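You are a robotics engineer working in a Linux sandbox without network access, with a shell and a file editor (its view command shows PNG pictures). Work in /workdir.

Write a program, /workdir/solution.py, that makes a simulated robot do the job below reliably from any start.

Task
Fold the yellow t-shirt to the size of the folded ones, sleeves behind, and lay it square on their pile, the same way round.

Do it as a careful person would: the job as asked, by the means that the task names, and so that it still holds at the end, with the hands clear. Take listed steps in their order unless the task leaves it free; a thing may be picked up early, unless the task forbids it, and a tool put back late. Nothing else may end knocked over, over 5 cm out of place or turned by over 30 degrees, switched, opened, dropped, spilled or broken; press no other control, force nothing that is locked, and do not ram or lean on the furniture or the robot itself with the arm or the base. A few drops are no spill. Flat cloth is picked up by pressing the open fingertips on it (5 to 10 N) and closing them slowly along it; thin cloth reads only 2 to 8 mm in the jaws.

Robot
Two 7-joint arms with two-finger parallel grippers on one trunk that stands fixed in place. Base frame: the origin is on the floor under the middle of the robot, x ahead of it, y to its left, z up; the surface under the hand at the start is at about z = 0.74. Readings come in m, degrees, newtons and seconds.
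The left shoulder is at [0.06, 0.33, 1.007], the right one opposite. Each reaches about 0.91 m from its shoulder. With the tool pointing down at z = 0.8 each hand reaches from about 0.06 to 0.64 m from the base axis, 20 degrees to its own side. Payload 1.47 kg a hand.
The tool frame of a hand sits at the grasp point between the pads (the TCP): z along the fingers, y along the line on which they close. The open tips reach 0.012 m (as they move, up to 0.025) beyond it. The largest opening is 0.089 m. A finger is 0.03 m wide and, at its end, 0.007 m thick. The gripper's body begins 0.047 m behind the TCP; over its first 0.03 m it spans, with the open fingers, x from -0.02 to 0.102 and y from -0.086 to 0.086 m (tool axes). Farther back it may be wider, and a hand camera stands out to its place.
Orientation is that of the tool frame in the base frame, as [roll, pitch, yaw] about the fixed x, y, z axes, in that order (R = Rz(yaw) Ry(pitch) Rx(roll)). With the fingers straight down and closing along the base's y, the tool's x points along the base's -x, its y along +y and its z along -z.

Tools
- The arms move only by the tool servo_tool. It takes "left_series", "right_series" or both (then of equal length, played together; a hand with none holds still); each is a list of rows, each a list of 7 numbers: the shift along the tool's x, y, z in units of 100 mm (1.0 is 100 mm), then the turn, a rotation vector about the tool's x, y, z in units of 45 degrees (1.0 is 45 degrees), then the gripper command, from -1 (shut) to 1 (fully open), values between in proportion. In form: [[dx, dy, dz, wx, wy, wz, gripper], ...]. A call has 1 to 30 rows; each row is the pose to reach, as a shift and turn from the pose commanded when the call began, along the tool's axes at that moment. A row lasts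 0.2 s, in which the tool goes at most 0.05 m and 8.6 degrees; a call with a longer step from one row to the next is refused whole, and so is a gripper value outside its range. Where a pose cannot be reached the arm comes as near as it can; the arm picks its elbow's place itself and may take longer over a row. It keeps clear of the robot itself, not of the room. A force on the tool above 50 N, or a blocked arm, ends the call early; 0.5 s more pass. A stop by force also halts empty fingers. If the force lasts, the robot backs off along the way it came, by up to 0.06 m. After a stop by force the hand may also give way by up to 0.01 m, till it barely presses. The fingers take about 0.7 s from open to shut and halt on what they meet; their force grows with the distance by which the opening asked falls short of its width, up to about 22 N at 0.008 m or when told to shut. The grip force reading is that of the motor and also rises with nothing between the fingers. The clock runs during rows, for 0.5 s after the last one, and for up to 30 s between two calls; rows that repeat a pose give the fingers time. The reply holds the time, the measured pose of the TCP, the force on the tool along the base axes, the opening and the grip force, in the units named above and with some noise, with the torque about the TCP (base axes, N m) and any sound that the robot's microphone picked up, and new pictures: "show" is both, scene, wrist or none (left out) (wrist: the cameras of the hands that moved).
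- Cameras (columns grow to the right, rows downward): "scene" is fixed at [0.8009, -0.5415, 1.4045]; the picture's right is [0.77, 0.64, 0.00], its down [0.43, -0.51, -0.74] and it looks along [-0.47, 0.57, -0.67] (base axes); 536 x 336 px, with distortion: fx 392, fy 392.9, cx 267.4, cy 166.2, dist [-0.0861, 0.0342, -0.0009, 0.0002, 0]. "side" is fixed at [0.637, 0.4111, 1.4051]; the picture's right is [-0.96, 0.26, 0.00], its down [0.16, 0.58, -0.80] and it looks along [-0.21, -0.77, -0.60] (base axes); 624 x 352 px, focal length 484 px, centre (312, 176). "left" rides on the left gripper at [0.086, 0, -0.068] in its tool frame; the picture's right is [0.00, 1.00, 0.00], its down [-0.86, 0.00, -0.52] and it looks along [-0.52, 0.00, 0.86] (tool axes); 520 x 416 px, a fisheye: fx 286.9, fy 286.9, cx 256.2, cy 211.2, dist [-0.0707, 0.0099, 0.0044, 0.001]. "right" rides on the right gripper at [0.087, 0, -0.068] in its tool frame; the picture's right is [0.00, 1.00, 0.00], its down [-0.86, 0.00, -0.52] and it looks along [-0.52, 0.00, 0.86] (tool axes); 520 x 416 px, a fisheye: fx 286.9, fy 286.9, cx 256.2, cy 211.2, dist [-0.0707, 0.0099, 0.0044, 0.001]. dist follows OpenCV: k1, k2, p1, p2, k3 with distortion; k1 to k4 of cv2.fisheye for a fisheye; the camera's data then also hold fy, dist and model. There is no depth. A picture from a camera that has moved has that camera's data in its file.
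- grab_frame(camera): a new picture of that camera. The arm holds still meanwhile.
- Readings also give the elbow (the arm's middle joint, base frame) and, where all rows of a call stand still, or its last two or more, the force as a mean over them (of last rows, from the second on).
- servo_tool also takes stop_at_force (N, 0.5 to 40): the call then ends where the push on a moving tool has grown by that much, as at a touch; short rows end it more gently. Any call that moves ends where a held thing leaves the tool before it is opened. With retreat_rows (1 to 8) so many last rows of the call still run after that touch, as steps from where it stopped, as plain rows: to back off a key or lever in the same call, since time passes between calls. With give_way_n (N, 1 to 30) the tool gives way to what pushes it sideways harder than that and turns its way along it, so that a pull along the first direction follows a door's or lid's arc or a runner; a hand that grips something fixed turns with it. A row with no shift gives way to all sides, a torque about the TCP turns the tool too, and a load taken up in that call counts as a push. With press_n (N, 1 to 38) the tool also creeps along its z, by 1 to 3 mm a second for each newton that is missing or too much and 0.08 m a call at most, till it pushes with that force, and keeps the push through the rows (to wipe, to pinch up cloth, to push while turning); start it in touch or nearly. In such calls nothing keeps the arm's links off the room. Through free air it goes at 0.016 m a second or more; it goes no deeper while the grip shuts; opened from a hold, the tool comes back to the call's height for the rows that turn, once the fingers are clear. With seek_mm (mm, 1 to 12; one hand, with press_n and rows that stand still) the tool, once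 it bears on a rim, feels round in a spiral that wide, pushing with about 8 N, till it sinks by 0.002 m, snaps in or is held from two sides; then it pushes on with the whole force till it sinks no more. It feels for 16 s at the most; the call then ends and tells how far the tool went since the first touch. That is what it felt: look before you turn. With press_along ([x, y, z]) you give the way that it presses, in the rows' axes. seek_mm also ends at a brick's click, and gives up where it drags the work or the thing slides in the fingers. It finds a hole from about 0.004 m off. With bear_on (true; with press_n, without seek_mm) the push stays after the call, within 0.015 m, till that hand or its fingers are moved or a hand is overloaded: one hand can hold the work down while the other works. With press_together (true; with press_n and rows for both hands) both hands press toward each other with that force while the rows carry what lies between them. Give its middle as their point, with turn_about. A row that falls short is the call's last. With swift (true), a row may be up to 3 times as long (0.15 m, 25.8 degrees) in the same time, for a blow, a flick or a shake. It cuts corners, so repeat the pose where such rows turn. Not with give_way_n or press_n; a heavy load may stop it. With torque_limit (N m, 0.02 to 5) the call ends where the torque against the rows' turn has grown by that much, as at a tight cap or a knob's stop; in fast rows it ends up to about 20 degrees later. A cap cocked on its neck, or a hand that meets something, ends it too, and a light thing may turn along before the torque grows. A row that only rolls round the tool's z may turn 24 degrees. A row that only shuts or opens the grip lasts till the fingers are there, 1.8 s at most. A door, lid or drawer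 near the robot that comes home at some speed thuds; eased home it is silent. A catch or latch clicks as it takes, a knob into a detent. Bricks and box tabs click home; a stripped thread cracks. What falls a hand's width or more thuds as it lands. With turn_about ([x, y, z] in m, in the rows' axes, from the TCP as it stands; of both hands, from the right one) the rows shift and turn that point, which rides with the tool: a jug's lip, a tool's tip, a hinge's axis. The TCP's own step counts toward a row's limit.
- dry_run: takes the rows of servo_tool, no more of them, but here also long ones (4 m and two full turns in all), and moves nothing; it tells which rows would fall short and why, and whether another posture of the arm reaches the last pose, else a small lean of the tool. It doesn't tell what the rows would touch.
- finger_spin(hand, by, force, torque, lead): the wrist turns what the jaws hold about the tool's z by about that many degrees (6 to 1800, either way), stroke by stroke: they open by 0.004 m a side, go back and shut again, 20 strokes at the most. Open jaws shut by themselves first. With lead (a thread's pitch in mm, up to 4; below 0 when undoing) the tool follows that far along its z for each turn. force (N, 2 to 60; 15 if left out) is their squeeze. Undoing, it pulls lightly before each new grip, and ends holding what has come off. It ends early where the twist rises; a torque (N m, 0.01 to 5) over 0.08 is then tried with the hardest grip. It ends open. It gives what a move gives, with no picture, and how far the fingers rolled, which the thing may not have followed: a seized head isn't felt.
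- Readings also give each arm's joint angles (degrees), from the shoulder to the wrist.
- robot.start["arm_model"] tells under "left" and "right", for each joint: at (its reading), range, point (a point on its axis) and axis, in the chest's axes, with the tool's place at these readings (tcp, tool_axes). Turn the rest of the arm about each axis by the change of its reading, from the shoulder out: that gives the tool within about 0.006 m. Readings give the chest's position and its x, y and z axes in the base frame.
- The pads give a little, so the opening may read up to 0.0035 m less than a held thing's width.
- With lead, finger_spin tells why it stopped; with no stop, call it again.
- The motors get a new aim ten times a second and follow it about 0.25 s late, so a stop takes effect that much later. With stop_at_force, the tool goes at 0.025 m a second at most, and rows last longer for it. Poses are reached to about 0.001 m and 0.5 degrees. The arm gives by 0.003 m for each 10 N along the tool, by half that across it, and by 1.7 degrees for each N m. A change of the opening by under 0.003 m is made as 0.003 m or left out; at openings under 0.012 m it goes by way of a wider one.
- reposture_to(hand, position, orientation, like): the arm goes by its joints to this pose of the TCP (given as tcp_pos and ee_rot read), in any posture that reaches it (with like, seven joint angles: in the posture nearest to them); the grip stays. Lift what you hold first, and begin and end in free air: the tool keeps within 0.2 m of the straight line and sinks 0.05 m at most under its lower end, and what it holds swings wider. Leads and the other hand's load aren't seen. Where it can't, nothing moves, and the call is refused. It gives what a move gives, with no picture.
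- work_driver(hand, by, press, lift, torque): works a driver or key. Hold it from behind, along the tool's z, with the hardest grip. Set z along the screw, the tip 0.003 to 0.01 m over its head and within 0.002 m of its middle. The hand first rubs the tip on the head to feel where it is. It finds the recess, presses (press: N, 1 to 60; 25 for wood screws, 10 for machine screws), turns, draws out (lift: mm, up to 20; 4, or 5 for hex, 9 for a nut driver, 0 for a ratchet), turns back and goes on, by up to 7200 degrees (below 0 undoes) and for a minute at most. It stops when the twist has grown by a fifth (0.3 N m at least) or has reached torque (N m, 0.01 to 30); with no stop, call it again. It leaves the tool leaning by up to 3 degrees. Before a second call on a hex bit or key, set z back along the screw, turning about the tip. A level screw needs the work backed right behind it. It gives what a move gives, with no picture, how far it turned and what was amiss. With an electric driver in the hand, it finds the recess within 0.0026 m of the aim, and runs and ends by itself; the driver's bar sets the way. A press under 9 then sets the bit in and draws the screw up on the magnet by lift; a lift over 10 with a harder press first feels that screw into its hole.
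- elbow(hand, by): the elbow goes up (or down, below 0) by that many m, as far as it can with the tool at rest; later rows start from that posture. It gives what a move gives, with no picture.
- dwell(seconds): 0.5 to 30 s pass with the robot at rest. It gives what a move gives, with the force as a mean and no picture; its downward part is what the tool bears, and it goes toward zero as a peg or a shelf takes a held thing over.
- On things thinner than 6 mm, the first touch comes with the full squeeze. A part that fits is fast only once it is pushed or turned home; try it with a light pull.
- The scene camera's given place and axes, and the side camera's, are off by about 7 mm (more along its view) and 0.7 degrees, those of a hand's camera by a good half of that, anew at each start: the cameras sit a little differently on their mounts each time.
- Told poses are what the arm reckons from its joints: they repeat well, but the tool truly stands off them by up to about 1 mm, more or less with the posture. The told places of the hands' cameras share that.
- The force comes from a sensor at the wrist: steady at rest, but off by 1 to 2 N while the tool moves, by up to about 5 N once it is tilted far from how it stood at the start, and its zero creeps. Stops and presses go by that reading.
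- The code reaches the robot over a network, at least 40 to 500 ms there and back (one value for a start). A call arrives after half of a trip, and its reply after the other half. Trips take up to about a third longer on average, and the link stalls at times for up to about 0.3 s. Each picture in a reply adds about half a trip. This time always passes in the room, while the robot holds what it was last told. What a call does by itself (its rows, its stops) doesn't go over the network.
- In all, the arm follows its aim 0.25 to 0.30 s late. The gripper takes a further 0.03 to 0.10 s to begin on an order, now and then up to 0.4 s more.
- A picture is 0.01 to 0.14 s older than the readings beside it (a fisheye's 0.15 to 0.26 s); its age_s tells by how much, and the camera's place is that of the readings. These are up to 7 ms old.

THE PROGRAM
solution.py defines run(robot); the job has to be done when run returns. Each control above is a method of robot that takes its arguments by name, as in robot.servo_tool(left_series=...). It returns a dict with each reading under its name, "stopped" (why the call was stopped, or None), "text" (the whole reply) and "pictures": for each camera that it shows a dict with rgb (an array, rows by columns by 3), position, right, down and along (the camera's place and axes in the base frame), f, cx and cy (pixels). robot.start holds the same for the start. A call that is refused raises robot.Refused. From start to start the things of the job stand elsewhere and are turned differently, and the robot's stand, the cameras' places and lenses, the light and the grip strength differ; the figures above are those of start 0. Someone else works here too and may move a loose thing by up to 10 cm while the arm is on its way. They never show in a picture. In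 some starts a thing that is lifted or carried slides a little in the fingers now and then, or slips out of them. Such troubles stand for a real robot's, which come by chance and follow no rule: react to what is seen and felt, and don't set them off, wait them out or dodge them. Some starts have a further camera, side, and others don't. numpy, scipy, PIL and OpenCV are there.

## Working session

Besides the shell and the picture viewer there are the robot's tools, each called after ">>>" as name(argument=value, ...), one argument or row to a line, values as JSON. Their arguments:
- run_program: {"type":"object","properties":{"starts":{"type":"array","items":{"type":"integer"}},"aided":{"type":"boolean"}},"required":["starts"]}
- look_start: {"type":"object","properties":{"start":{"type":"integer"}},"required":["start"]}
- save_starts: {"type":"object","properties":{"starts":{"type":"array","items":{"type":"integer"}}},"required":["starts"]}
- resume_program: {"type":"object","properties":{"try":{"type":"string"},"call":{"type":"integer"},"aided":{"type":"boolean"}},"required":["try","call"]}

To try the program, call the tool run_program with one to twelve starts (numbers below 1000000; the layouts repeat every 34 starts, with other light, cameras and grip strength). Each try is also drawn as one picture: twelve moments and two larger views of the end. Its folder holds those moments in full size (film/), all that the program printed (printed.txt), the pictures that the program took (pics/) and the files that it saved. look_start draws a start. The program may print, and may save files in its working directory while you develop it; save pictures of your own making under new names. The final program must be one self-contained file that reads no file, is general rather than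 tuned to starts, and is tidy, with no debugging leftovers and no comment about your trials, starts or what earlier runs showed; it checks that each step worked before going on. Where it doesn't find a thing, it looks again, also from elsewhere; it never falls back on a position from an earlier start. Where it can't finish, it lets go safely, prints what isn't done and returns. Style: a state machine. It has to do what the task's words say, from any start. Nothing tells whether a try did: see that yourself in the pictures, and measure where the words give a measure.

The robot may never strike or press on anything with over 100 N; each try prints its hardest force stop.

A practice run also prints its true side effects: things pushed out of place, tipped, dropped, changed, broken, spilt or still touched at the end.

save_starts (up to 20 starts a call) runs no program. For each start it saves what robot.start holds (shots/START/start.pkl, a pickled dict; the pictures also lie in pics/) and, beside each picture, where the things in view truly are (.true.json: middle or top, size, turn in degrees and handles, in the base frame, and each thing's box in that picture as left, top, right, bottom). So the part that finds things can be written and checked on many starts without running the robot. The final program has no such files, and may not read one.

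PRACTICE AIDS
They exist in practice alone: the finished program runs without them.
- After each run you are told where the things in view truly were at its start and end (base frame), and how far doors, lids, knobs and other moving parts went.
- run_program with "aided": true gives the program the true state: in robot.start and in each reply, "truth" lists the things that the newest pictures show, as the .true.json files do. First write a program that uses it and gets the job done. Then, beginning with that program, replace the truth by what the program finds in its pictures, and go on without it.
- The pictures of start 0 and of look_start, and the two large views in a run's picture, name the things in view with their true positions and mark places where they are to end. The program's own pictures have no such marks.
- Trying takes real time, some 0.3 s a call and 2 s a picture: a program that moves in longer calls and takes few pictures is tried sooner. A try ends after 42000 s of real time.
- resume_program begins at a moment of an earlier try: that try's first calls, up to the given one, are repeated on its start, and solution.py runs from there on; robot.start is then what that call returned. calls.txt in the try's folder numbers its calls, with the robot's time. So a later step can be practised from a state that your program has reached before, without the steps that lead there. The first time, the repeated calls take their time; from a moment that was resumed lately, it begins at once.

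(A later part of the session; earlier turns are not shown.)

View /workdir/v/c23.png

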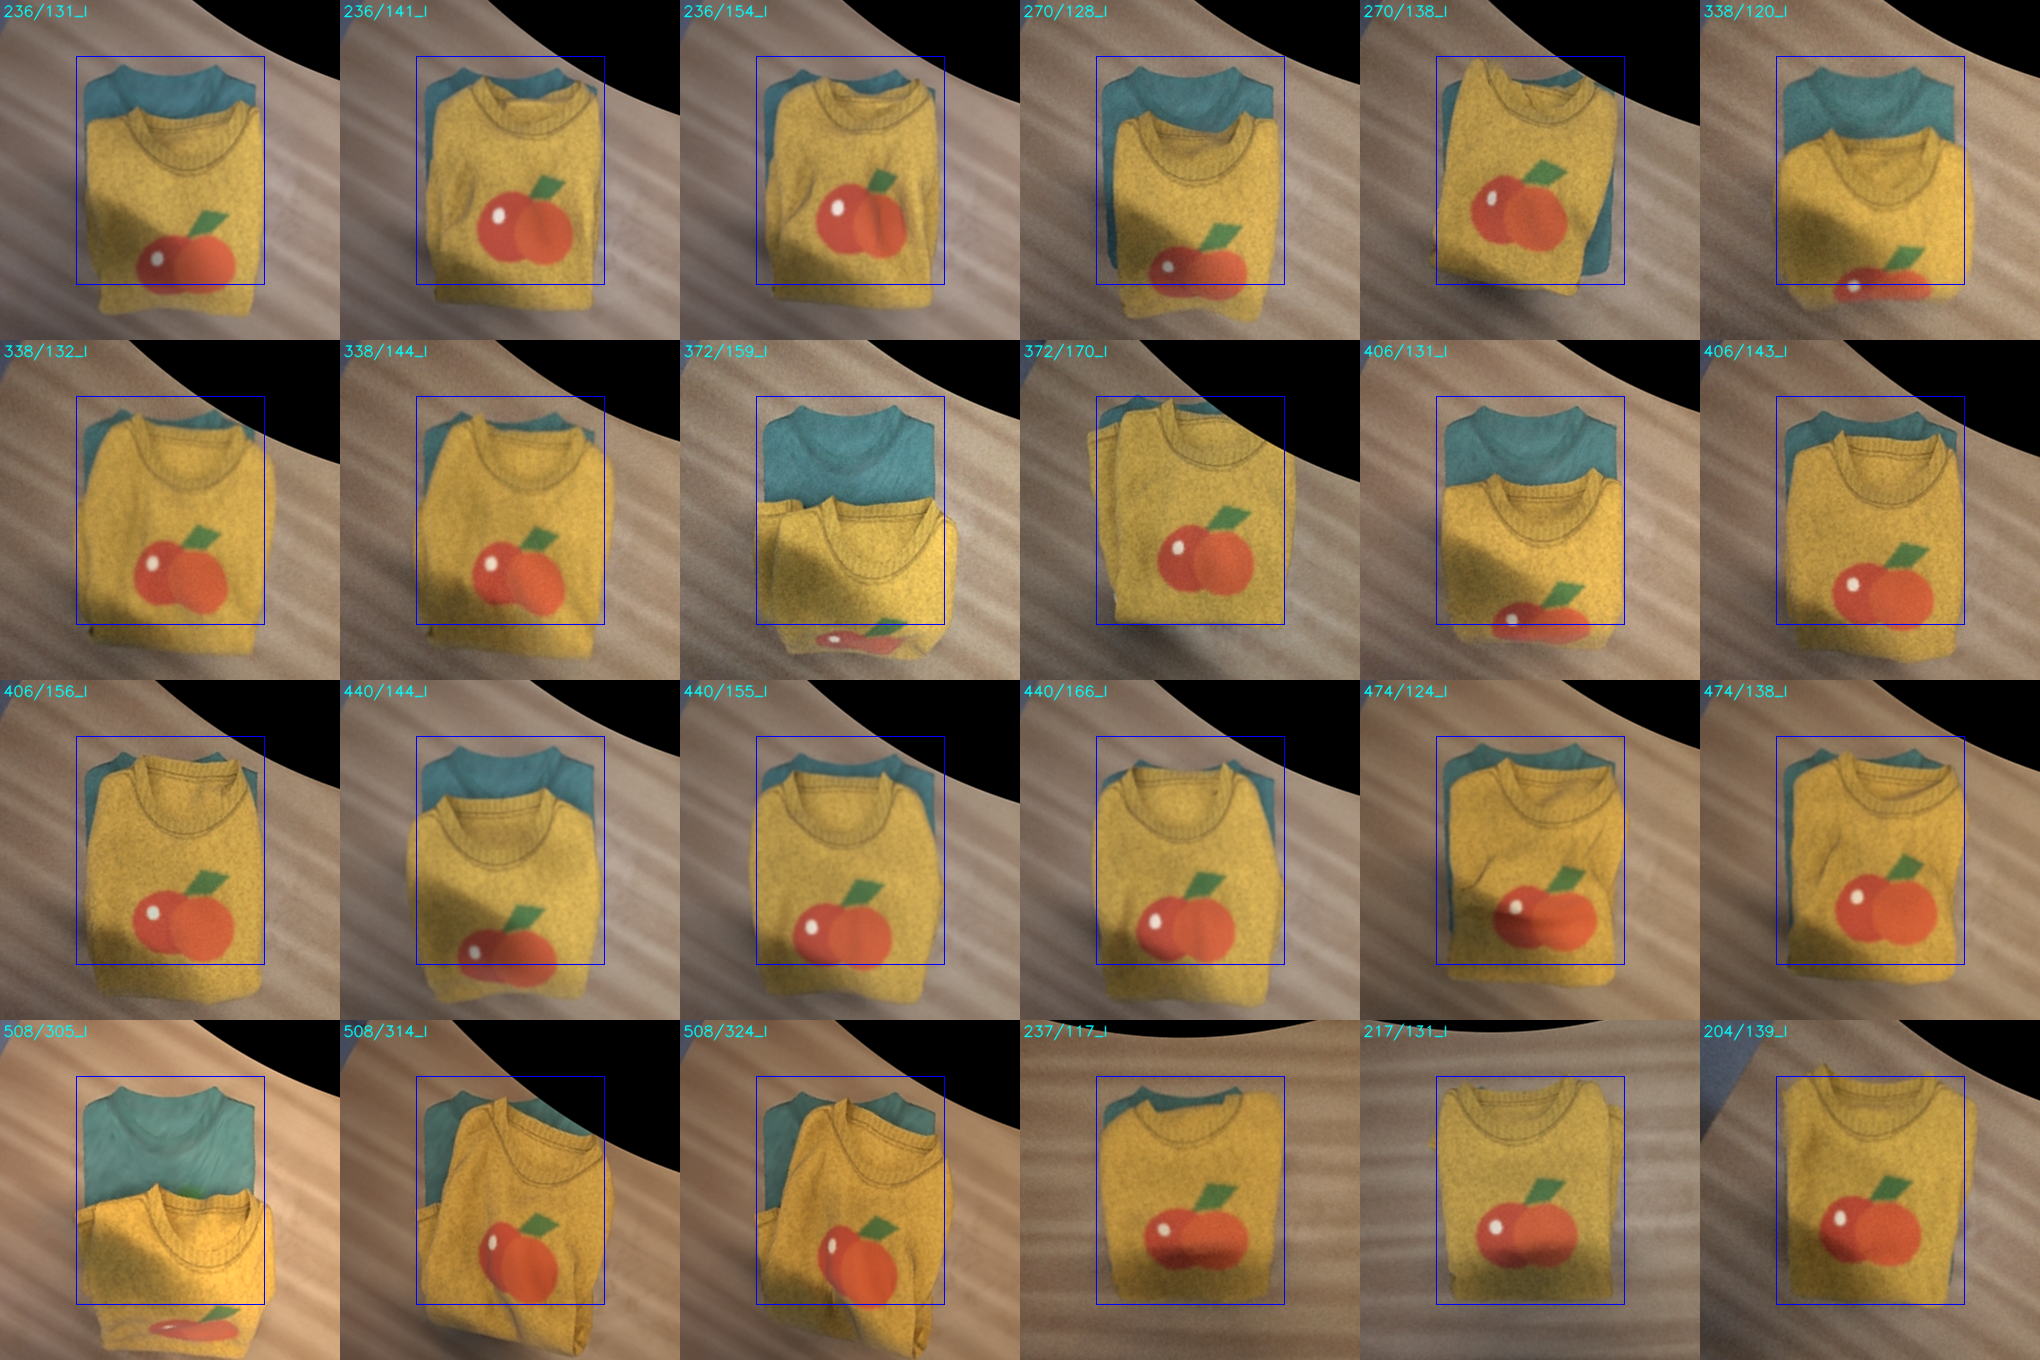

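```bash
cd /workdir; wc -l core.py vision.py job.py dev.py; cat job.py
```

```text
  242 core.py
  306 vision.py
  825 job.py
   38 dev.py
 1411 total
from vision import *
from dev import print as log

# ---------------------------------------------------------------- handling cloth

HOVER, HANG = 0.10, 0.44
PRESS, GIVE = 4.5, 0.0003
SHUTTING = (0.1, 0.22, 0.36, 0.52, 0.68, 0.84, 1.0)
ONE_LAYER = 0.001


def hand_balls(pose):
    """The centres and radii of balls that cover the hand in that pose: fingers, body, camera and wrist."""
    half = pose.width / 2
    balls = np.array([(0, half + 0.003, 0.008, 0.016), (0, half + 0.02, -0.03, 0.022), (0, 0.025, -0.075, 0.034),
                      (0.086, 0, -0.07, 0.026), (0.05, 0, -0.1, 0.02),
                      (0, 0, -0.12, 0.043), (0, 0, -0.16, 0.043), (0, 0, -0.2, 0.045), (0, 0, -WRIST_BACK, 0.052)])
    balls = np.vstack([balls, balls[:3] * [1, -1, 1, 1]])
    return pose.p + balls[:, :3] @ pose.R.T, balls[:, 3]


def hand_gap(left, right):
    """The room between the hands in these poses."""
    (a, a_radii), (b, b_radii) = hand_balls(left), hand_balls(right)
    return (np.linalg.norm(a[:, None] - b, axis=2) - a_radii[:, None] - b_radii).min()


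class Trouble(Exception):
    """A step did not work."""


class OutOfReach(Trouble):
    """The arms cannot make a move, and have not begun it."""


class Unfinished(Exception):
    """The job cannot be finished."""


class Grip:
    """A pinch: the fingertips come down at `inner` and `outer` and meet at that share of the way between them.
    With a tilt, the inner finger stays higher, on top of the cloth."""

    def __init__(self, inner, outer, meet=0.0, tilt=0.0, z=TABLE, drawback=0.0):
        self.inner, self.outer, self.tilt, self.z, self.drawback = inner, outer, tilt, z, drawback
        self.spot = inner + meet * (outer - inner)
        self.inward, self.width = unit(inner - outer), float(np.linalg.norm(inner - outer))

    def keep_beyond(self, x):
        """Moves the grip away from the robot until both fingers come down beyond that line."""
        shift = [max(0.0, x - min(self.inner[0], self.outer[0])), 0.0]
        self.inner, self.outer, self.spot = self.inner + shift, self.outer + shift, self.spot + shift

    def poses(self, hand, splay=(0.0, 0.0)):
        """The open hand on the cloth, either way round, each with its drawback. It leans by `splay` as nearly as the arm's range allows."""
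        found = []
        for side in (90, -90):
            yaw = own_yaw(hand, self.spot, heading(self.inward) + side)
            along = direction(yaw)
            leans = [(abs(rock - along @ splay) + 2 * max(0, abs(rock) - max(16, np.hypot(*splay))) + max(2 * tilt, -6 * tilt), rock, tilt)
                     for rock in range(-40, 23, 2) for tilt in range(-12, 13, 2)]
            for cost, rock, tilt in sorted(leans):
                pose = self.shut(Pose((0, 0, 0), yaw, along * rock + self.inward * (self.tilt + tilt)), 0)
                if in_range(hand, pose) and stretch(hand, pose.moved([0, 0, HOVER])) < ARM_RANGE[1] + 0.009:
                    found.append((cost + self.drawback + twist(hand, pose.p, yaw), pose))
                    break
        return found

    def shut(self, pose, share):
        """The hand when it has shut by that share."""
        tip = at(self.inner + share * (self.spot - self.inner), self.z)
        return fingers_at(tip, pose.yaw, pose.lean, self.width * (1 - share), np.sign(pose.R[:2, 1] @ self.inward))


def flat_grip(spot, across, z=TABLE):
    """Both fingers come down on the cloth and meet at that spot."""
    return Grip(spot + 0.025 * across, spot - 0.025 * across, meet=0.5, z=z)


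def corner_grip(tip, inward, angle):
    """Across a corner, where it is about as wide as the open fingers."""
    return flat_grip(tip + inward * np.clip(0.029 / np.tan(np.radians(angle / 2)), 0.014, 0.03), normal(inward))


def edge_grip(cloth, place, inward, depth, width, **details):
    """Over the cloth's edge where the line through `place` along `inward` meets it."""
    frame = Frame(place, heading(inward))
    line = np.arange(-0.08, 0.08, 0.001)
    inside = cloth.depth(frame.place(np.stack(np.meshgrid(line, np.linspace(-0.012, 0.012, 7)), axis=-1))) > 0
    if not inside.any():
        raise Trouble("there is no cloth where its edge should be")
    edges = line[np.argmax(inside[inside.any(axis=1)], axis=1)]
    inner = np.median(edges) + depth
    return Grip(frame.place([inner, 0]), frame.place([max(min(inner - width, edges.min() - 0.008), inner - OPEN), 0]), **details)


def end_grips(cloth, frame, side, inset, depth, turns, **details):
    """Grips over the cloth's end that lies against `u`, so far in from its corner on that side: straight, or turned towards the side."""
    points = frame.local(cloth.cells) * [1, side]
    points = points[(points[:, 0] < 0.07) & (points[:, 1] > 0.04)]
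    if not len(points):
        raise Trouble("a corner of the shirt is not there")
    corner = points[np.argmax(points[:, 1] - points[:, 0])]
    edge = points[np.abs(points[:, 0] - corner[0] - 0.015) < 0.006, 1].max(initial=corner[1])
    place = frame.place([corner[0] + 0.015, side * (edge - inset)])
    return [edge_grip(cloth, place, direction(frame.angle - side * turn), depth, depth + 0.018, drawback=0.5 * abs(turn), **details) for turn in turns]


def leaving(hand, pose, way, width):
    """The way on which a hand opens and draws off the cloth, along `way` and then up."""
    if pose is None:
        return [None]
    tip = pose.tip + at(way * width / 2, -0.013 * abs(pose.R[2, 0]))
    steps = ((0.0, 0.0), (0.012, 0.005), (0.025, 0.035), (0.025, HOVER))
    return [reaching(hand, tip + at(way * shift, rise), pose.yaw, pose.lean, width) for shift, rise in steps]


class Hands(Arms):
    """Looks, pinches and lets go with the hands."""

    def __init__(self, robot):
        super().__init__(robot)
        self.mount = {hand: mount_error(robot.start["pictures"][hand]) for hand in HANDS}
        self.table_colour = {}

    def go(self, ways, *args, **options):
        if not self.move(ways, *args, **options):
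            raise Trouble(self.reply["stopped"] or "a hand did not arrive")

    def travel(self, poses, **options):
        """Empty hands go quickly to these poses; a hand without one goes out of the way."""
        ways = {h: poses.get(h) or parked(h) for h in HANDS if h in poses or np.linalg.norm(self.pose[h].p - PARK[h]) > 0.05}
        if ways:
            self.go(ways, 0.12, 20, swift=True, **options)

    def park(self):
        """Takes the hands out of the way, the one nearer to the robot first."""
        for hand in sorted(HANDS, key=lambda h: self.pose[h].p[0]):
            if not self.move({hand: parked(hand)}, 0.12, 20, swift=True):
                self.unwind([hand])

    def unwind(self, hands):
        for hand in hands:
            try:
                self.reposture(hand, parked(hand))
            except self.robot.Refused:
                self.move({hand: parked(hand)})

    def picture(self, hand):
        """The picture that came with the last move, with the camera's place put right."""
        picture = {key: np.array(value) for key, value in self.reply["pictures"][hand].items()}
        picture["position"] = picture["position"] + self.mount[hand] @ [picture[axis] for axis in ("right", "down", "along")]
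        picture["table colour"] = self.table_colour.setdefault(hand, table_colour(picture))
        return picture

    def look(self, eyes, tilt):
        """Pictures from the hands' cameras at these places, looking down and a little towards the robot."""
        self.travel({h: camera_pose(h, eye, 180, tilt) for h, eye in eyes.items()}, hold=2, show="wrist")
        pictures = [self.picture(h) for h in eyes]
        self.unwind(filter(self.wound_up, HANDS))
        return pictures

    def look_at(self, hand, place, height, aside=0.0):
        """A picture from that height over a place, which shows clear of the fingers."""
        eye = np.array([max(place[0], 0.42), place[1] + aside, place[2] + height])
        while True:
            tilt = 19 + np.degrees(np.arctan2(eye[0] - place[0], eye[2] - place[2]))
            if stretch(hand, camera_pose(hand, eye, 180, tilt)) < ARM_RANGE[1]:
                return self.look({hand: eye}, tilt)[0]
            eye = eye + 0.01 * unit(SHOULDER[hand] - eye)

    def can(self, pinches, ways):
        """Whether the hands can come down for these pinches and then follow these ways, an idle hand out of the way."""
        return not self.blocked({h: [pinches[h][1].moved([0, 0, HOVER]), pinches[h][1]] + ways[h] if h in pinches else [parked(h)] for h in HANDS})

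    def feel(self, hand, pose):
        """The height at which the fingertips touch something, from above that pose down to the table."""
        self.travel({hand: pose.moved([0, 0, HOVER])})
        self.move({hand: pose.moved([0, 0, TABLE - pose.tip[2]])}, stop_at_force=4.0)
        return self.pose[hand].tip[2]

    def pinch(self, pinches, cloth):
        """Presses the open fingertips on the cloth and shuts them along it. A pinch is a grip and the hand's pose for it."""
        poses = {h: pose for h, (_, pose) in pinches.items()}
        log("pinch", {h: (g.spot.round(3).tolist(), round(heading(g.inward)), round(q.yaw), round(q.lean @ direction(q.yaw)), round(q.lean @ g.inward)) for h, (g, q) in pinches.items()})
        self.travel({h: pose.moved([0, 0, HOVER]) for h, pose in poses.items()}, hold=1, show="wrist")
        if not all(cloth.still_there(self.picture(h), grip.spot) for h, (grip, _) in pinches.items()):
            raise Trouble("the shirt has been moved")
        free = {h: self.force(h)[2] for h in poses}
        self.go({h: pose.moved([0, 0, 0.014]) for h, pose in poses.items()}, stop_at_force=10.0)
        self.go(poses, 0.0075, show="wrist")
        sink = dict.fromkeys(poses, 0.0)
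        for _ in range(5):
            push = {h: self.force(h)[2] - free[h] for h in poses}
            for h in poses:
                sink[h] += 0.002 if push[h] < 1.5 else GIVE * (np.clip(push[h], PRESS, 1.6 * PRESS) - push[h])
            if min(push.values()) >= 1.5:
                break
            self.go({h: pose.moved([0, 0, -sink[h]]) for h, pose in poses.items()})
        else:
            raise Trouble("the fingers do not feel the table")
        self.go({h: [grip.shut(pose, share).moved([0, 0, -sink[h]]) for share in SHUTTING] for h, (grip, pose) in pinches.items()}, show="wrist")
        self.expect_hold(pinches, "the pinch caught no cloth")

    def holding(self):
        return [h for h in HANDS if self.pose[h].width < 0.005 and self.width(h) > ONE_LAYER]

    def expect_hold(self, hands, complaint="the shirt slipped from the fingers"):
        if set(hands) - set(self.holding()):
            raise Trouble(complaint)

    def let_go(self, away, width):
        """Opens the hands and draws them off the cloth, each along its direction."""
        if not self.move({h: leaving(h, self.pose[h], way, width) for h, way in away.items()}):
            self.clear()

    def clear(self):
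        """Opens the hands wherever they are and lifts them clear of the cloth."""
        ways = {}
        for hand in HANDS:
            if self.pose[hand].p[2] < TABLE + 0.2 or self.pose[hand].width < 0.005:
                pose = self.pose[hand].but(width=max(self.pose[hand].width, 0.03))
                raised = reaching(hand, at(pose.tip, max(pose.tip[2], TABLE + 0.2)), pose.yaw, pose.lean, pose.width)
                ways[hand] = [pose.moved([0, 0, 0.004]), raised or pose.moved([0, 0, 0.05])]
        if ways and not self.move(ways):
            for hand, way in ways.items():
                self.move({hand: way[-1]})


# ---------------------------------------------------------------- the job

ATTEMPTS = 3
S = dict(depth=0.04, tilt=5, extra=0.005, back=0.105)
# How far inside the pile's width a side is creased at the hem and at the collar, when folded by one hand and by two.
CREASE_INSETS = {1: (0.021, 0.018), 2: (0.014, 0.011)}


class Job:
    """Each state looks, does one step of the job and names the state that comes next."""

    def __init__(self, robot):
        self.hands = Hands(robot)
        self.table = self.pile = self.pile_size = self.pile_height = None
        self.cloth = self.shirt_at = self.hem = self.body = None
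        self.sleeves = self.front_up = self.resume = None
        self.lays, self.holds, self.attempt = [None], [], 1
        self.mishaps = self.pulls = 0

    # -- looking

    def look_round(self):
        """Pictures of the whole table, from four places."""
        return [picture for y in (0.32, 0.15)
                for picture in self.hands.look({"left": at((0.5, y), TABLE + 0.55), "right": at((0.5, -y), TABLE + 0.55)}, 10)]

    def find_shirt(self, height=0.5, z=TABLE + 0.004):
        """Looks at the shirt from above, again and from elsewhere until the whole of it is in view."""
        for aside in (0.0, 0.0, 0.05, -0.05):
            hand = "left" if self.shirt_at[1] > 0 else "right"
            self.cloth = View(self.hands.look_at(hand, at(self.shirt_at, z), height, aside), z, self.shirt_at).shirt()
            if self.cloth and not self.cloth.cut_off:
                self.shirt_at = self.cloth.centre
                return self.cloth
            height += 0.06
            self.shirt_at = self.cloth.centre if self.cloth else find_on_table(self.look_round())[0]
            if self.shirt_at is None:
                break
        raise Unfinished("the yellow shirt is not in view")

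    def find_pile(self, near):
        """Measures the top of the pile from two sides, looking round for it if it is not wholly in view.
        The print on it gives its height; its rounded edges hide a little of its size."""
        def tops(z):
            return [View(picture, z, near, 0.3).pile_top() for picture in pictures]

        levels = TABLE + np.array([0.04, 0.08])
        for _ in range(3):
            if near is not None:
                pictures = [self.hands.look_at("left", at(near, TABLE), 0.48, aside) for aside in (0.09, -0.09)]
                seen = [tops(z) for z in levels]
                if all(top and not top.cut_off for pair in seen for top in pair):
                    break
            near = find_on_table(self.look_round())[1]
        else:
            raise Unfinished("the pile is not in view")
        gaps = [np.subtract(*(top.print_cells[:, 1].mean() for top in pair)) for pair in seen]
        self.pile_height = np.polyfit(gaps, levels, 1)[1]
        frames, sizes = zip(*map(fit_folded, tops(self.pile_height)))
        self.pile = Frame(np.mean([f.origin for f in frames], axis=0), heading(sum(f.u for f in frames)))
        self.pile_size = np.mean(sizes, axis=0) + [0.013, 0.009]
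        log("pile", self.pile.origin.round(4), round(self.pile.angle, 1), self.pile_size.round(4), round(self.pile_height, 4))

    def on_pile(self, cloth):
        return np.mean(self.pile.outside(cloth.cells, self.pile_size) == 0) > 0.3
< truncated lines 301-560 >
...sorted(choices, key=lambda choice: choice[0])[:20]:
            if self.can(pinches, {h: [self.raised(h, pose), *ways[h]] for h, (_, pose) in pinches.items()}):
                return pinches
        raise OutOfReach("the arms cannot take the shirt up")

    def lift_and_draw_out(self, pinches):
        self.take_up(pinches)
        self.hands.go({h: self.raised(h, pose) for h, (_, pose) in pinches.items()})
        self.lower()

    @staticmethod
    def raised(hand, pose):
        return reaching(hand, pose.tip + [0, 0, 0.4], pose.yaw)

    def lower(self):
        """Lays down, drawn out lengthwise, whatever still hangs from a hand, and clears the hands."""
        hands = self.hands
        held = [h for h in hands.holding() if hands.pose[h].p[2] > TABLE + 0.12]
        if len(held) == 1:
            hand, other = held[0], HANDS[held[0] == "left"]
            way = self.drawing_out(hand)
            if hands.move({other: parked(other).but(width=hands.pose[other].width)}) and hands.move({hand: way}):
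                self.lays[-1], self.holds = "one corner", [way[-1].tip[:2]]
                self.shirt_at = way[1].tip[:2]
        elif held:
            hands.move({h: reaching(h, at(hands.pose[h].tip, TABLE + 0.1), hands.pose[h].yaw) or hands.pose[h] for h in held})
        hands.clear()

    # -- states

    def survey(self):
        """Finds the table, the shirt and the pile."""
        self.hands.unwind(HANDS)
        pictures = self.look_round()
        self.shirt_at, pile_at = find_on_table(pictures)
        if self.shirt_at is None:
            raise Trouble("the yellow shirt is not in view")
        self.find_pile(pile_at)
        self.table = Table(pictures, self.pile, self.pile_size)
        log("edge", self.table.edge)
        return "assess"

    def assess(self):
        """Tells from the way the shirt lies what it needs next. The more often a lay has been tried, the less is asked of it."""
        cloth, last, hem_lays = self.find_shirt(), self.lays[-1], self.lays.count("hem")
        if self.on_pile(cloth):
            return "take_off"
        self.body, fit = fit_flat_shirt(cloth, self.table.edge)
        if fit > 0.8 or self.front_up is None:
            self.front_up = cloth.shows_print
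        self.hem, length = find_hem(cloth)
        log("assess fit", round(fit, 2), self.body.origin.round(3), round(self.body.angle), "print", cloth.shows_print, self.front_up, "len", round(length, 3), "hem", self.hem and (self.hem.origin.round(3), round(self.hem.angle)), "area", round(cloth.area, 4))
        if fit > max(0.8, 0.92 - 0.04 * hem_lays) and not self.front_up and self.body.u[0] < -0.85:
            return "fold_side"
        if not self.hem and last in ("turn", "hem"):
            across = normal(self.holds[0] - self.holds[1])
            self.hem = Frame(np.mean(self.holds, axis=0), heading(across * np.sign(across @ (cloth.centre - self.holds[0]))))
        if not self.hem or cloth.area < 0.07 and last != "turn":
            tight = last and cloth.area < 0.06 and cloth.length < 0.42
            return "draw_out" if tight or self.lays[-2:] == ["corners"] * 2 else "spread"
        self.sleeves = find_sleeves(cloth, self.hem, self.holds)
        partly_hidden = length < 0.275 - 0.03 * self.lays.count("sleeves") and last != "turn"
        if self.sleeves and (partly_hidden or last == "hem" and hem_lays % 2 == 0):
            return "lay_by_sleeves"
        return "lay_by_hem"

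    def overhang(self, tip):
        """How far a place lies from the last hold, or from the line through the last two."""
        if len(self.holds) == 2:
            return abs(normal(unit(self.holds[0] - self.holds[1])) @ (tip - self.holds[0]))
        return np.linalg.norm(tip - (self.holds[0] if self.holds else self.cloth.centre))

    def spread(self):
        """Opens a heap out by two corners that lie far apart, if possible with the one that hung lowest."""
        def worth(pair):
            return np.linalg.norm(pair[0][0] - pair[1][0]) + 2 * bool(self.holds) * max(self.overhang(tip) for tip, _, _ in pair)

        for pair in sorted(itertools.combinations(self.cloth.corners(), 2), key=worth, reverse=True)[:4]:
            try:
                self.lay_by_corners("corners", sorted(pair, key=lambda corner: -corner[0][1]), (0.47, 0.42, 0.37))
                return "assess"
            except OutOfReach:
                continue
        return "draw_out"

    def draw_out(self):
        """Lets the shirt fall open from one corner, if possible one of the hem or the one that hung lowest, and lays it down at its full length."""
        def worth(tip):
            return -abs(self.hem.local(tip)[0]) if self.hem else self.overhang(tip)

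        choices = [(drawback - 300 * worth(corner[0]), pinches)
                   for corner in self.cloth.corners() for drawback, pinches in self.singles([corner_grip(*corner)])]
        self.lift_and_draw_out(self.best_to_draw_out(choices))
        return "assess"

    def take_off(self):
        """Lifts the shirt off the pile and lays it on the table, to begin afresh."""
        cloth, pile = self.find_shirt(0.4, self.pile_height + 0.012), self.pile
        inside = np.minimum(cloth.depth(cloth.cells), (self.pile_size / 2 - np.abs(pile.local(cloth.cells))).min(axis=1))
        spots = cloth.cells[inside >= min(0.035, inside.max())]
        spot = spots[np.argmax(pile.local(spots).sum(axis=1))]
        grips = [flat_grip(spot, across, self.pile_height + 0.02) for across in (pile.u, pile.v)]
        (hand, (grip, pose)), = self.best_to_draw_out(self.singles(grips)).items()
        grip.z = self.hands.feel(hand, pose)
        self.lays = [None]
        self.lift_and_draw_out({hand: (grip, grip.shut(pose, 0))})
        return "survey"

    def lay_by_sleeves(self):
        """Hangs the shirt by its sleeves, which unrolls its hem."""
        self.lay_by_corners("sleeves", self.sleeves[::-self.left_side()[0]], (0.4, 0.36))
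        return "assess"

    def turn(self):
        """Lays the shirt down sideways from its hem, so that the hands can change corners."""
        self.lay_from_hem("turn", self.left_side()[0], self.place_to_turn(), (0.3, 0.25, 0.2, 0.15))
        return "assess"

    def lay_by_hem(self):
        """Hangs the shirt by its hem and lays it on its front, collar towards the robot."""
        side, face_down = self.left_side()
        if not face_down:
            return "turn"
        self.lay_from_hem("hem", side, self.place_to_fold(), (0.435, 0.41))
        return "assess"

    def flap(self, side, start, end):
        """The grips on what sticks out beyond the pile's width on that side and stretch of the body; none if nothing does."""
        body, half = self.body, self.pile_size[1] / 2
        points = body.local(self.cloth.outline) * [1, side]
        points = points[(start < points[:, 0]) & (points[:, 0] < end)]
        out = points[:, 1].max(initial=0)
        if out < half + 0.012:
            return []
        stations = points[points[:, 1] > max(half, out - 0.025), 0]
        if start < 0:
            first, variants = stations.min() + 0.022, [(0.0, 0), (0.025, 0), (0.05, 0)]
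        else:
            first, variants = np.median(stations), [(0.0, turn) for turn in (0, 25, -25, 50, -50)]
        log("flap", side, round(first, 3), round(out, 3))
        return [edge_grip(self.cloth, body.place([first + shift, side * (out - 0.02)]), direction(body.angle - side * 90 + turn), 0.022, 0.036,
                          tilt=3, drawback=400 * shift + 0.6 * abs(turn)) for shift, turn in variants]

    def collar_end(self):
        """How far the shirt reaches along its body; what is tucked in or hangs over the table's edge is not seen."""
        return max(self.cloth.box(self.body)[1][0], SHIRT_LENGTH)

    def fold_side(self):
        """Folds a side with its sleeve over onto the back, to the pile's width: with both hands if they reach, else piece by piece."""
        body, half = self.body, self.pile_size[1] / 2
        low, high = self.find_shirt().box(body)
        log("strip", low.round(3), high.round(3))
        if self.on_pile(self.cloth):
            return "check"
        if abs(low[0] + self.pile_size[0] - SHIRT_LENGTH) < 0.03:
            return "carry"
        if not (abs(low[0]) < 0.04 and low[1] < 0.03 - half and high[1] > half - 0.03 and -0.06 < high[0] - SHIRT_LENGTH < 0.035):
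            return "assess"
        for side in (-1, 1):
            corner, sleeve, waist = (self.flap(side, *stretch) for stretch in ((-0.04, 0.025), (ARMPIT - 0.02, SHIRT_LENGTH), (0.025, ARMPIT - 0.02)))
            if corner or sleeve or waist:
                break
        else:
            return "fold_hem"

        def crease(hands):
            hem_end, collar_end = (body.place([u, side * (half - inset)]) for u, inset in zip((0, SHIRT_LENGTH), CREASE_INSETS[hands]))
            return Frame(hem_end, heading(collar_end - hem_end) - side * 90)

        both = [choice for hand_grips in ((corner, sleeve), (sleeve, corner)) if corner and sleeve
                for choice in self.pairs(dict(zip(HANDS, hand_grips)))]
        if self.fold(both, crease(2), 0.014) or any(self.fold(self.singles(grips), crease(1), 0.014) for grips in (corner, sleeve, waist)):
            return "fold_side"
        raise OutOfReach("the arms cannot fold this side")

    def fold_hem(self):
        """Folds the hem up to the collar, to the pile's length: by its corners if the hands reach them, else by its middle."""
        body = self.body
        line = self.collar_end() - self.pile_size[0] + 0.011
        corners = {h: end_grips(self.cloth, body, -SIDE[h], 0.022, 0.032, (0, 15, -15, 30), tilt=4) for h in HANDS}
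        low, high = self.cloth.box(body)
        hem = np.mean([body.local(corners[h][0].spot) for h in HANDS], axis=0)
        shoulders = np.array([2 * line - hem[0], (low[1] + high[1]) / 2])
        crease = Frame(body.place((hem + shoulders) / 2), body.angle + heading(shoulders - hem))
        middle = [edge_grip(self.cloth, body.place(hem), direction(body.angle + turn), 0.035, 0.053, tilt=4, drawback=abs(turn)) for turn in (0, 20, -20, 40, -40)]
        if not (self.fold(self.pairs(corners, (10, 16, 22)), crease, 0.022) or self.fold(self.singles(middle), crease, 0.022)):
            raise OutOfReach("the arms cannot fold the hem up")
        self.shirt_at = body.place([line + self.pile_size[0] / 2, 0])
        return "carry"

    def carry(self):
        """Takes the packet by its fold and lays it on the pile, which brings its front up."""
        self.find_pile(self.pile.origin)
        low, high = self.find_shirt(0.35, TABLE + 0.012).box(self.body)
        size = np.array([self.collar_end(), high[1]]) - low
        log("packet", size.round(3), low.round(3), high.round(3))
        if np.abs(size - self.pile_size + [0.005, 0.01]).max() > 0.03 and self.begin_afresh("the packet is not of the pile's size"):
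            return "draw_out"
        fold = Frame(self.body.place([low[0], (low[1] + high[1]) / 2]), self.body.angle)
        corners = {h: end_grips(self.cloth, fold, -SIDE[h], 0.022, 0.03, [0], tilt=6) for h in HANDS}
        self.put_on_pile(self.pairs(corners, (10, 16, 22)), fold, size[0])
        return "check"

    def check(self):
        """Measures the shirt against the pile, and takes it off again unless it lies neatly."""
        cloth = self.find_shirt(0.33, self.pile_height + 0.012)
        self.hands.travel({}, show="both")
        low, high = cloth.box(self.pile)
        faults = departures(cloth, self.pile, self.pile_size)
        log("result", (low + self.pile_size / 2).round(3), (high - self.pile_size / 2).round(3), cloth.shows_print and fit_folded(cloth)[1].round(3), {k: round(v, 2) for k, v in faults.items()})
        if cloth.shows_print and 0.015 < self.pile_size[0] / 2 - high[0] < 0.12 and self.pulls < 2:
            return "straighten"
        fault = max(faults, key=faults.get)
        if faults[fault] <= 1:
            return None
        if not self.begin_afresh(fault):
            raise Unfinished(fault)
        return "take_off" if self.on_pile(cloth) else "survey"

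    def straighten(self):
        """Draws a collar that has landed short up to the pile's end, which also pulls the shirt smooth."""
        hands, pile, top = self.hands, self.pile, self.pile_height
        self.pulls += 1
        end = self.cloth.box(pile)[1][0]
        grip = edge_grip(self.cloth, pile.place([end - 0.02, 0]), -pile.u, S["depth"], S["depth"] + 0.014, tilt=S["tilt"], z=top + 0.005)
        pull = (self.pile_size[0] / 2 - end + S["extra"]) * pile.u
        for _, pose in sorted(grip.poses("left"), key=lambda found: found[0]):
            way = [reaching("left", at(grip.spot + share * pull, top + 0.022), pose.yaw, pose.lean - share * 18 * pile.u) for share in (0.2, 1)]
            log("pull", np.linalg.norm(pull).round(3), [q and round(q.lean @ pile.u) for q in way])
            if hands.can({"left": (grip, pose)}, {"left": way + leaving("left", way[-1], pile.u, 0.025)[2:]}):
                self.take_up({"left": (grip, pose)})
                hands.go({"left": way}, 0.012)
                hands.let_go({"left": pile.u}, 0.025)
                break
        return "check"

    def recover(self):
        """Lays down what the hands still hold, parks them and goes back to where the job can be taken up again."""
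        self.mishaps += 1
        self.lower()
        self.hands.unwind(HANDS)
        return self.resume


TRIES = {"survey": 9, "assess": 45, "spread": 14, "draw_out": 14, "take_off": 7, "lay_by_sleeves": 9, "turn": 14, "lay_by_hem": 28,
         "fold_side": 40, "fold_hem": 9, "carry": 9, "check": 15, "straighten": 8, "recover": 15}
OUT_OF_REACH = {"lay_by_sleeves": "lay_by_hem", "turn": "draw_out", "lay_by_hem": "draw_out", "fold_side": "draw_out",
                "fold_hem": "draw_out", "carry": "draw_out", "draw_out": "assess", "take_off": "draw_out"}
AFTER_TROUBLE = {"survey": "survey", "fold_side": "fold_side", "fold_hem": "fold_side", "carry": "fold_side",
                 "check": "check", "straighten": "check"}


def run(robot):
    job, state, visits = Job(robot), "survey", dict.fromkeys(TRIES, 0)
    try:
        while state:
            visits[state] += 1
            if visits[state] > TRIES[state]:
                raise Unfinished(f"the step {state} did not work")
            log("STATE", state)
            try:
                state = getattr(job, state)()
            except OutOfReach as trouble:
                log(f"TROUBLE {state}: {trouble}")
                state = OUT_OF_REACH[state]
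            except (Trouble, robot.Refused) as trouble:
                log(f"TROUBLE {state}: {trouble}")
                state, job.resume = "recover", AFTER_TROUBLE.get(state, "assess")
    except Unfinished as reason:
        job.recover()
        log("UNFINISHED", reason)
        print(f"The shirt is not folded on the pile: {reason}.")
```

```bash
cd /workdir; cat core.py; cat dev.py; cat tools/drv.py
```

```text
import itertools

import numpy as np
import cv2
from scipy.ndimage import gaussian_filter1d, map_coordinates
from scipy.optimize import minimize
from scipy.spatial.transform import Rotation

HANDS = ("left", "right")
SIDE = {"left": 1, "right": -1}
SHOULDER = {"left": np.array([0.06, 0.33, 1.007]), "right": np.array([0.06, -0.33, 1.007])}
PARK = {"left": np.array([0.27, 0.50, 1.13]), "right": np.array([0.27, -0.50, 1.13])}
WRIST_BACK, WRIST_SIDE, ARM_RANGE = 0.247, 0.076, (0.165, 0.638)
OPEN = 0.089
DOWN = np.diag([-1.0, 1.0, -1.0])
CAMERA_AT = np.array([0.086, 0.0, -0.068])
CAMERA_TILT = 31.2


def unit(v):
    v = np.asarray(v, float)
    return v / (np.linalg.norm(v) + 1e-12)


def heading(v):
    return float(np.degrees(np.arctan2(v[1], v[0])))


def direction(deg):
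    return np.array([np.cos(np.radians(deg)), np.sin(np.radians(deg))])


def normal(v):
    return np.array([-v[1], v[0]])


def wrap(deg):
    return (deg + 180.0) % 360.0 - 180.0


def at(xy, z):
    return np.array([xy[0], xy[1], z], float)


def tip_length(width):
    """How far the fingertips reach beyond the TCP at this opening."""
    return np.sqrt(0.055 ** 2 - (width / 2 - 0.009) ** 2) - 0.030


class Pose:
    """A hand's place, its yaw (the heading of the side without the camera), the lean of
    its fingers from the vertical (a level vector, in degrees) and its opening."""

    def __init__(self, p, yaw, lean=(0.0, 0.0), width=OPEN):
        self.p, self.yaw = np.array(p, float), float(yaw)
        self.lean, self.width = np.array(lean, float), float(width)

    @property
    def R(self):
        tilt, turn = (cv2.Rodrigues(np.radians(axis))[0] for axis in ([self.lean[1], -self.lean[0], 0.0], [0.0, 0.0, self.yaw]))
        return tilt @ turn @ DOWN

    @property
    def tip(self):
        return self.p + self.R[:, 2] * tip_length(self.width)

    def but(self, **changes):
        return Pose(**{"p": self.p, "yaw": self.yaw, "lean": self.lean, "width": self.width, **changes})

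    def moved(self, shift):
        return self.but(p=self.p + shift)

    def towards(self, other, f):
        return Pose(self.p + f * (other.p - self.p), self.yaw + f * (other.yaw - self.yaw),
                    self.lean + f * (other.lean - self.lean), other.width)

    @staticmethod
    def read(reply, hand, near_yaw, width):
        R = Rotation.from_euler("xyz", reply[hand + "_ee_rot"], degrees=True).as_matrix()
        lean = unit(R[:2, 2]) * np.degrees(np.arccos(np.clip(-R[2, 2], -1, 1)))
        upright = Pose((0, 0, 0), 0, lean).R @ DOWN
        yaw = heading(-(upright.T @ R)[:2, 0])
        return Pose(reply[hand + "_tcp_pos"], near_yaw + wrap(yaw - near_yaw), lean, width)


def azimuth(hand, p):
    return heading(np.asarray(p)[:2] - SHOULDER[hand][:2])


def middle_yaw(hand, p):
    """The yaw at which the last joint is in the middle of its range."""
    return azimuth(hand, p) + (180.0 if hand == "left" else -180.0)


def own_yaw(hand, p, yaw):
    middle = middle_yaw(hand, p)
    return middle + wrap(yaw - middle)


def twist(hand, p, yaw):
    """By how many degrees the last joint comes near an end of its range."""
    return max(0.0, abs(yaw - middle_yaw(hand, p)) - 120)


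def stretch(hand, pose):
    """The distance from the shoulder to the wrist."""
    axis = pose.R[:, 2]
    v = pose.p - WRIST_BACK * axis - SHOULDER[hand]
    along = v @ axis
    return float(np.hypot(along, np.linalg.norm(v - along * axis) - WRIST_SIDE))


def camera_pose(hand, eye, yaw, tilt):
    """The pose that puts the hand's camera at `eye`, looking `tilt` degrees towards `yaw`."""
    pose = Pose(eye, own_yaw(hand, eye, yaw), direction(yaw) * (tilt - CAMERA_TILT))
    return pose.moved(-pose.R @ CAMERA_AT)


def fingers_at(tip, yaw, lean, width, finger=0):
    """The pose with the lowest point of the fingertips at the height of `tip`, and over it
    the middle between them, or the pad of the finger on the tool's +y or -y side."""
    pose = Pose((0, 0, 0), yaw, lean, width)
    R, reach = pose.R, tip_length(width)
    p = tip - R @ np.array([0.0, finger * width / 2, reach])
    p[2] = tip[2] - R[2, 2] * reach + 0.013 * abs(R[2, 0]) + (width / 2 + 0.006) * abs(R[2, 1])
    return pose.but(p=p)


def in_range(hand, pose):
    return ARM_RANGE[0] <= stretch(hand, pose) <= ARM_RANGE[1]


def reaching(hand, tip, yaw, lean=(0.0, 0.0), width=0.0):
    """The fingertips at `tip`, leaned as little more to or from the shoulder as the arm's range needs;
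    None if there is no such lean."""
    way = direction(azimuth(hand, tip))
    if stretch(hand, fingers_at(tip, yaw, lean, width)) < ARM_RANGE[0]:
        way = -way
    poses = (fingers_at(tip, yaw, np.add(lean, way * angle), width) for angle in range(0, 110, 2))
    return next((pose for pose in poses if in_range(hand, pose) and np.hypot(*pose.lean) <= 75), None)


def parked(hand):
    return Pose(PARK[hand], middle_yaw(hand, PARK[hand]))


def joined(*stations):
    """The hands' ways through these stations, each of which gives a pose for every hand."""
    return {hand: [station[hand] for station in stations] for hand in stations[0]}


class Arms:
    """Moves the hands through poses given in the base frame."""

    def __init__(self, robot):
        self.robot, self.reply = robot, dict(robot.start)
        self.pose = {}
        for hand in HANDS:
            width = self.reply[hand + "_grip_width"]
            width = 0.0 if width < 0.02 else width
            self.pose[hand] = Pose.read(self.reply, hand, 0.0, width)

    def force(self, hand):
        return np.array(self.reply[hand + "_contact_force"])

    def width(self, hand):
        return self.reply[hand + "_grip_width"]

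    def rows(self, hand, poses):
        p0, R0 = self.pose[hand].p, self.pose[hand].R
        return [[*map(float, R0.T @ (q.p - p0) * 10),
                 *map(float, Rotation.from_matrix(R0.T @ q.R).as_rotvec(degrees=True) / 45),
                 float(np.clip(2 * q.width / OPEN - 1, -1, 1))] for q in poses]

    def fill(self, ways, step, turn):
        """Cuts the hands' ways, played together, into rows of at most that step and turn."""
        count = max(len(way) for way in ways.values())
        ways = {h: [self.pose[h]] + way + way[-1:] * (count - len(way)) for h, way in ways.items()}
        steps = np.broadcast_to(step, count)
        paths = {h: [] for h in ways}
        for i in range(count):
            n = 1
            for way in ways.values():
                a, b = way[i], way[i + 1]
                angle = np.hypot(b.yaw - a.yaw, np.linalg.norm(b.lean - a.lean))
                n = max(n, int(np.ceil(max(np.linalg.norm(b.p - a.p) / steps[i], angle / turn))))
            for h, way in ways.items():
                paths[h] += [way[i].towards(way[i + 1], (k + 1) / n) for k in range(n)]
        return paths

    def blocked(self, ways):
        """Whether the hands could not follow these ways."""
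        if any(pose is None for way in ways.values() for pose in way):
            return True
        paths = self.fill(ways, 0.4, 100.0)
        return "fall short" in self.robot.dry_run(**{h + "_series": self.rows(h, path[:30]) for h, path in paths.items()})["text"]

    def move(self, ways, step=0.045, turn=8.0, hold=0, **options):
        """Plays the ways; true if the hands arrived."""
        ways = {h: list(way) if isinstance(way, (list, tuple)) else [way] for h, way in ways.items()}
        if any(pose is None for way in ways.values() for pose in way):
            return False
        paths = {h: path + path[-1:] * hold for h, path in self.fill(ways, step, turn).items()}
        while True:
            part = {h: path[:self.call_length(paths)] for h, path in paths.items()}
            reply = self.robot.servo_tool(**{h + "_series": self.rows(h, path) for h, path in part.items()}, **options)
            self.reply.update({"pictures": {}, **reply})
            arrived = all([self.note(h, path) for h, path in part.items()]) and not reply["stopped"]
            paths = {h: path[len(part[h]):] for h, path in paths.items()}
            if not arrived or not any(paths.values()):
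                return arrived

    def call_length(self, paths):
        """So many rows go into one call: 30 at most, and less than half a turn."""
        for k in range(1, 30):
            if any(k >= len(path) or abs(path[k].yaw - self.pose[h].yaw) > 160 for h, path in paths.items()):
                return k
        return 30

    def note(self, hand, path):
        """Keeps track of the commanded pose; under load it is not the measured one."""
        aim = path[-1]
        here = np.array(self.reply[hand + "_tcp_pos"])
        nearest = min(path[::-1], key=lambda q: np.linalg.norm(q.p - here))
        read = Pose.read(self.reply, hand, nearest.yaw, aim.width)
        arrived = np.linalg.norm(read.p - aim.p) < 0.012 and abs(read.yaw - aim.yaw) < 6
        pressing = arrived and not self.reply["stopped"] and self.force(hand)[2] > 2.5
        self.pose[hand] = aim if pressing else read
        return arrived

    def wound_up(self, hand):
        """Whether the shoulder's joints have drifted far from the posture with the elbow up."""
        joints = self.reply[hand + "_joint angles"]
        return abs(joints[0]) > 110 or abs(joints[2]) > 45

    def reposture(self, hand, pose):
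        """Goes to the pose by the joints, ending with the elbow up and the wrist untwisted."""
        turn = 1.0 if hand == "right" else -1.0
        like = [turn * azimuth(hand, pose.p), -20.0, 0.0, 115.0, 0.0, 85.0, 0.0]
        rpy = Rotation.from_matrix(pose.R).as_euler("xyz", degrees=True)
        self.reply.update(self.robot.reposture_to(hand=hand, position=pose.p.tolist(), orientation=rpy.tolist(), like=like))
        self.pose[hand] = Pose.read(self.reply, hand, pose.yaw, self.pose[hand].width)
"development helpers: logging wrapper and truth access"
import time,os,json,builtins,numpy as np
def print(*a,**k):
    with open("log.txt","a") as o: builtins.print(*a,file=o)
class TimeUp(Exception):pass
class Logged:
    def __init__(s,robot,limit=1e9):
        s.limit=limit
        s.r=robot;s.start=robot.start;s.Refused=robot.Refused;s.t0=time.time();s.n=0;s.truth={};s.eat(robot.start)
    def eat(s,r):
        for t in r.get('truth') or []: s.truth[t['name']]=t
    @property
    def shirt(s): return s.truth['yellow t-shirt']
    def __getattr__(s,name):
        def call(**k):
            if time.time()-s.t0>s.limit: raise TimeUp()
            s.n+=1;r=getattr(s.r,name)(**k);s.eat(r)
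            if name=='dry_run':
                if 'every row' not in r['text']: print(f'#{s.n} dry:',r['text'][:330],flush=True)
            elif name=='grab_frame': print(f'#{s.n} pic',k['camera'],flush=True)
            else:
                extra=[l for l in r['text'].split('\n') if not l.startswith(('clock','left_','right_','chest','left joints','right joints','truth'))]
                f=lambda v,d=3:'('+','.join(f'{x:.{d}f}' for x in v)+')'
                print(f"#{s.n} [{r['clock']:.1f}|{time.time()-s.t0:.0f}]",*[f"{h[0]}{f(r[h+'_tcp_pos'])} w{r[h+'_grip_width']*1000:.1f} F{f(r[h+'_contact_force'],1)} j{f(np.array(r[h+'_joint angles'])[[0,2,6]],0)}" for h in('left','right') if h+'_series' in k or name!='servo_tool'],*[e[:200] for e in extra],flush=True)
            if r.get('truth') and r.get('pictures'):
                for t in r['truth']:
                    if t['name'].startswith(('yellow','folded teal')):
                        with open('truth.jsonl','a') as o:o.write(json.dumps({'call':s.n,'clock':r.get('clock'),'cams':list(r['pictures']),**t})+'\n')
            return r
        return call
def start_number():
    return int(os.environ.get('MOCK_START') or os.getcwd().split('start')[-1].split('_')[0])

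def drive(run,robot,minutes):
    import traceback
    try: run(Logged(robot,minutes*60))
    except TimeUp: print('TIME UP')
    except Exception: print(traceback.format_exc())
import sys;sys.path[:0]=['/workdir','/workdir/tools']
import job,dev
V={236:(.09,.04),270:(.09,.04),304:(.09,.028),338:(.12,.04),372:(.12,.04),406:(.12,.028),440:(.105,.052),474:(0,.03),508:(.15,.04)}
def run(robot):
    job.ATTEMPTS=1
    n=dev.start_number()
    if n in V: job.S.update(back=V[n][0],depth=V[n][1])
    dev.print(job.S)
    dev.drive(job.run,robot,200)
```

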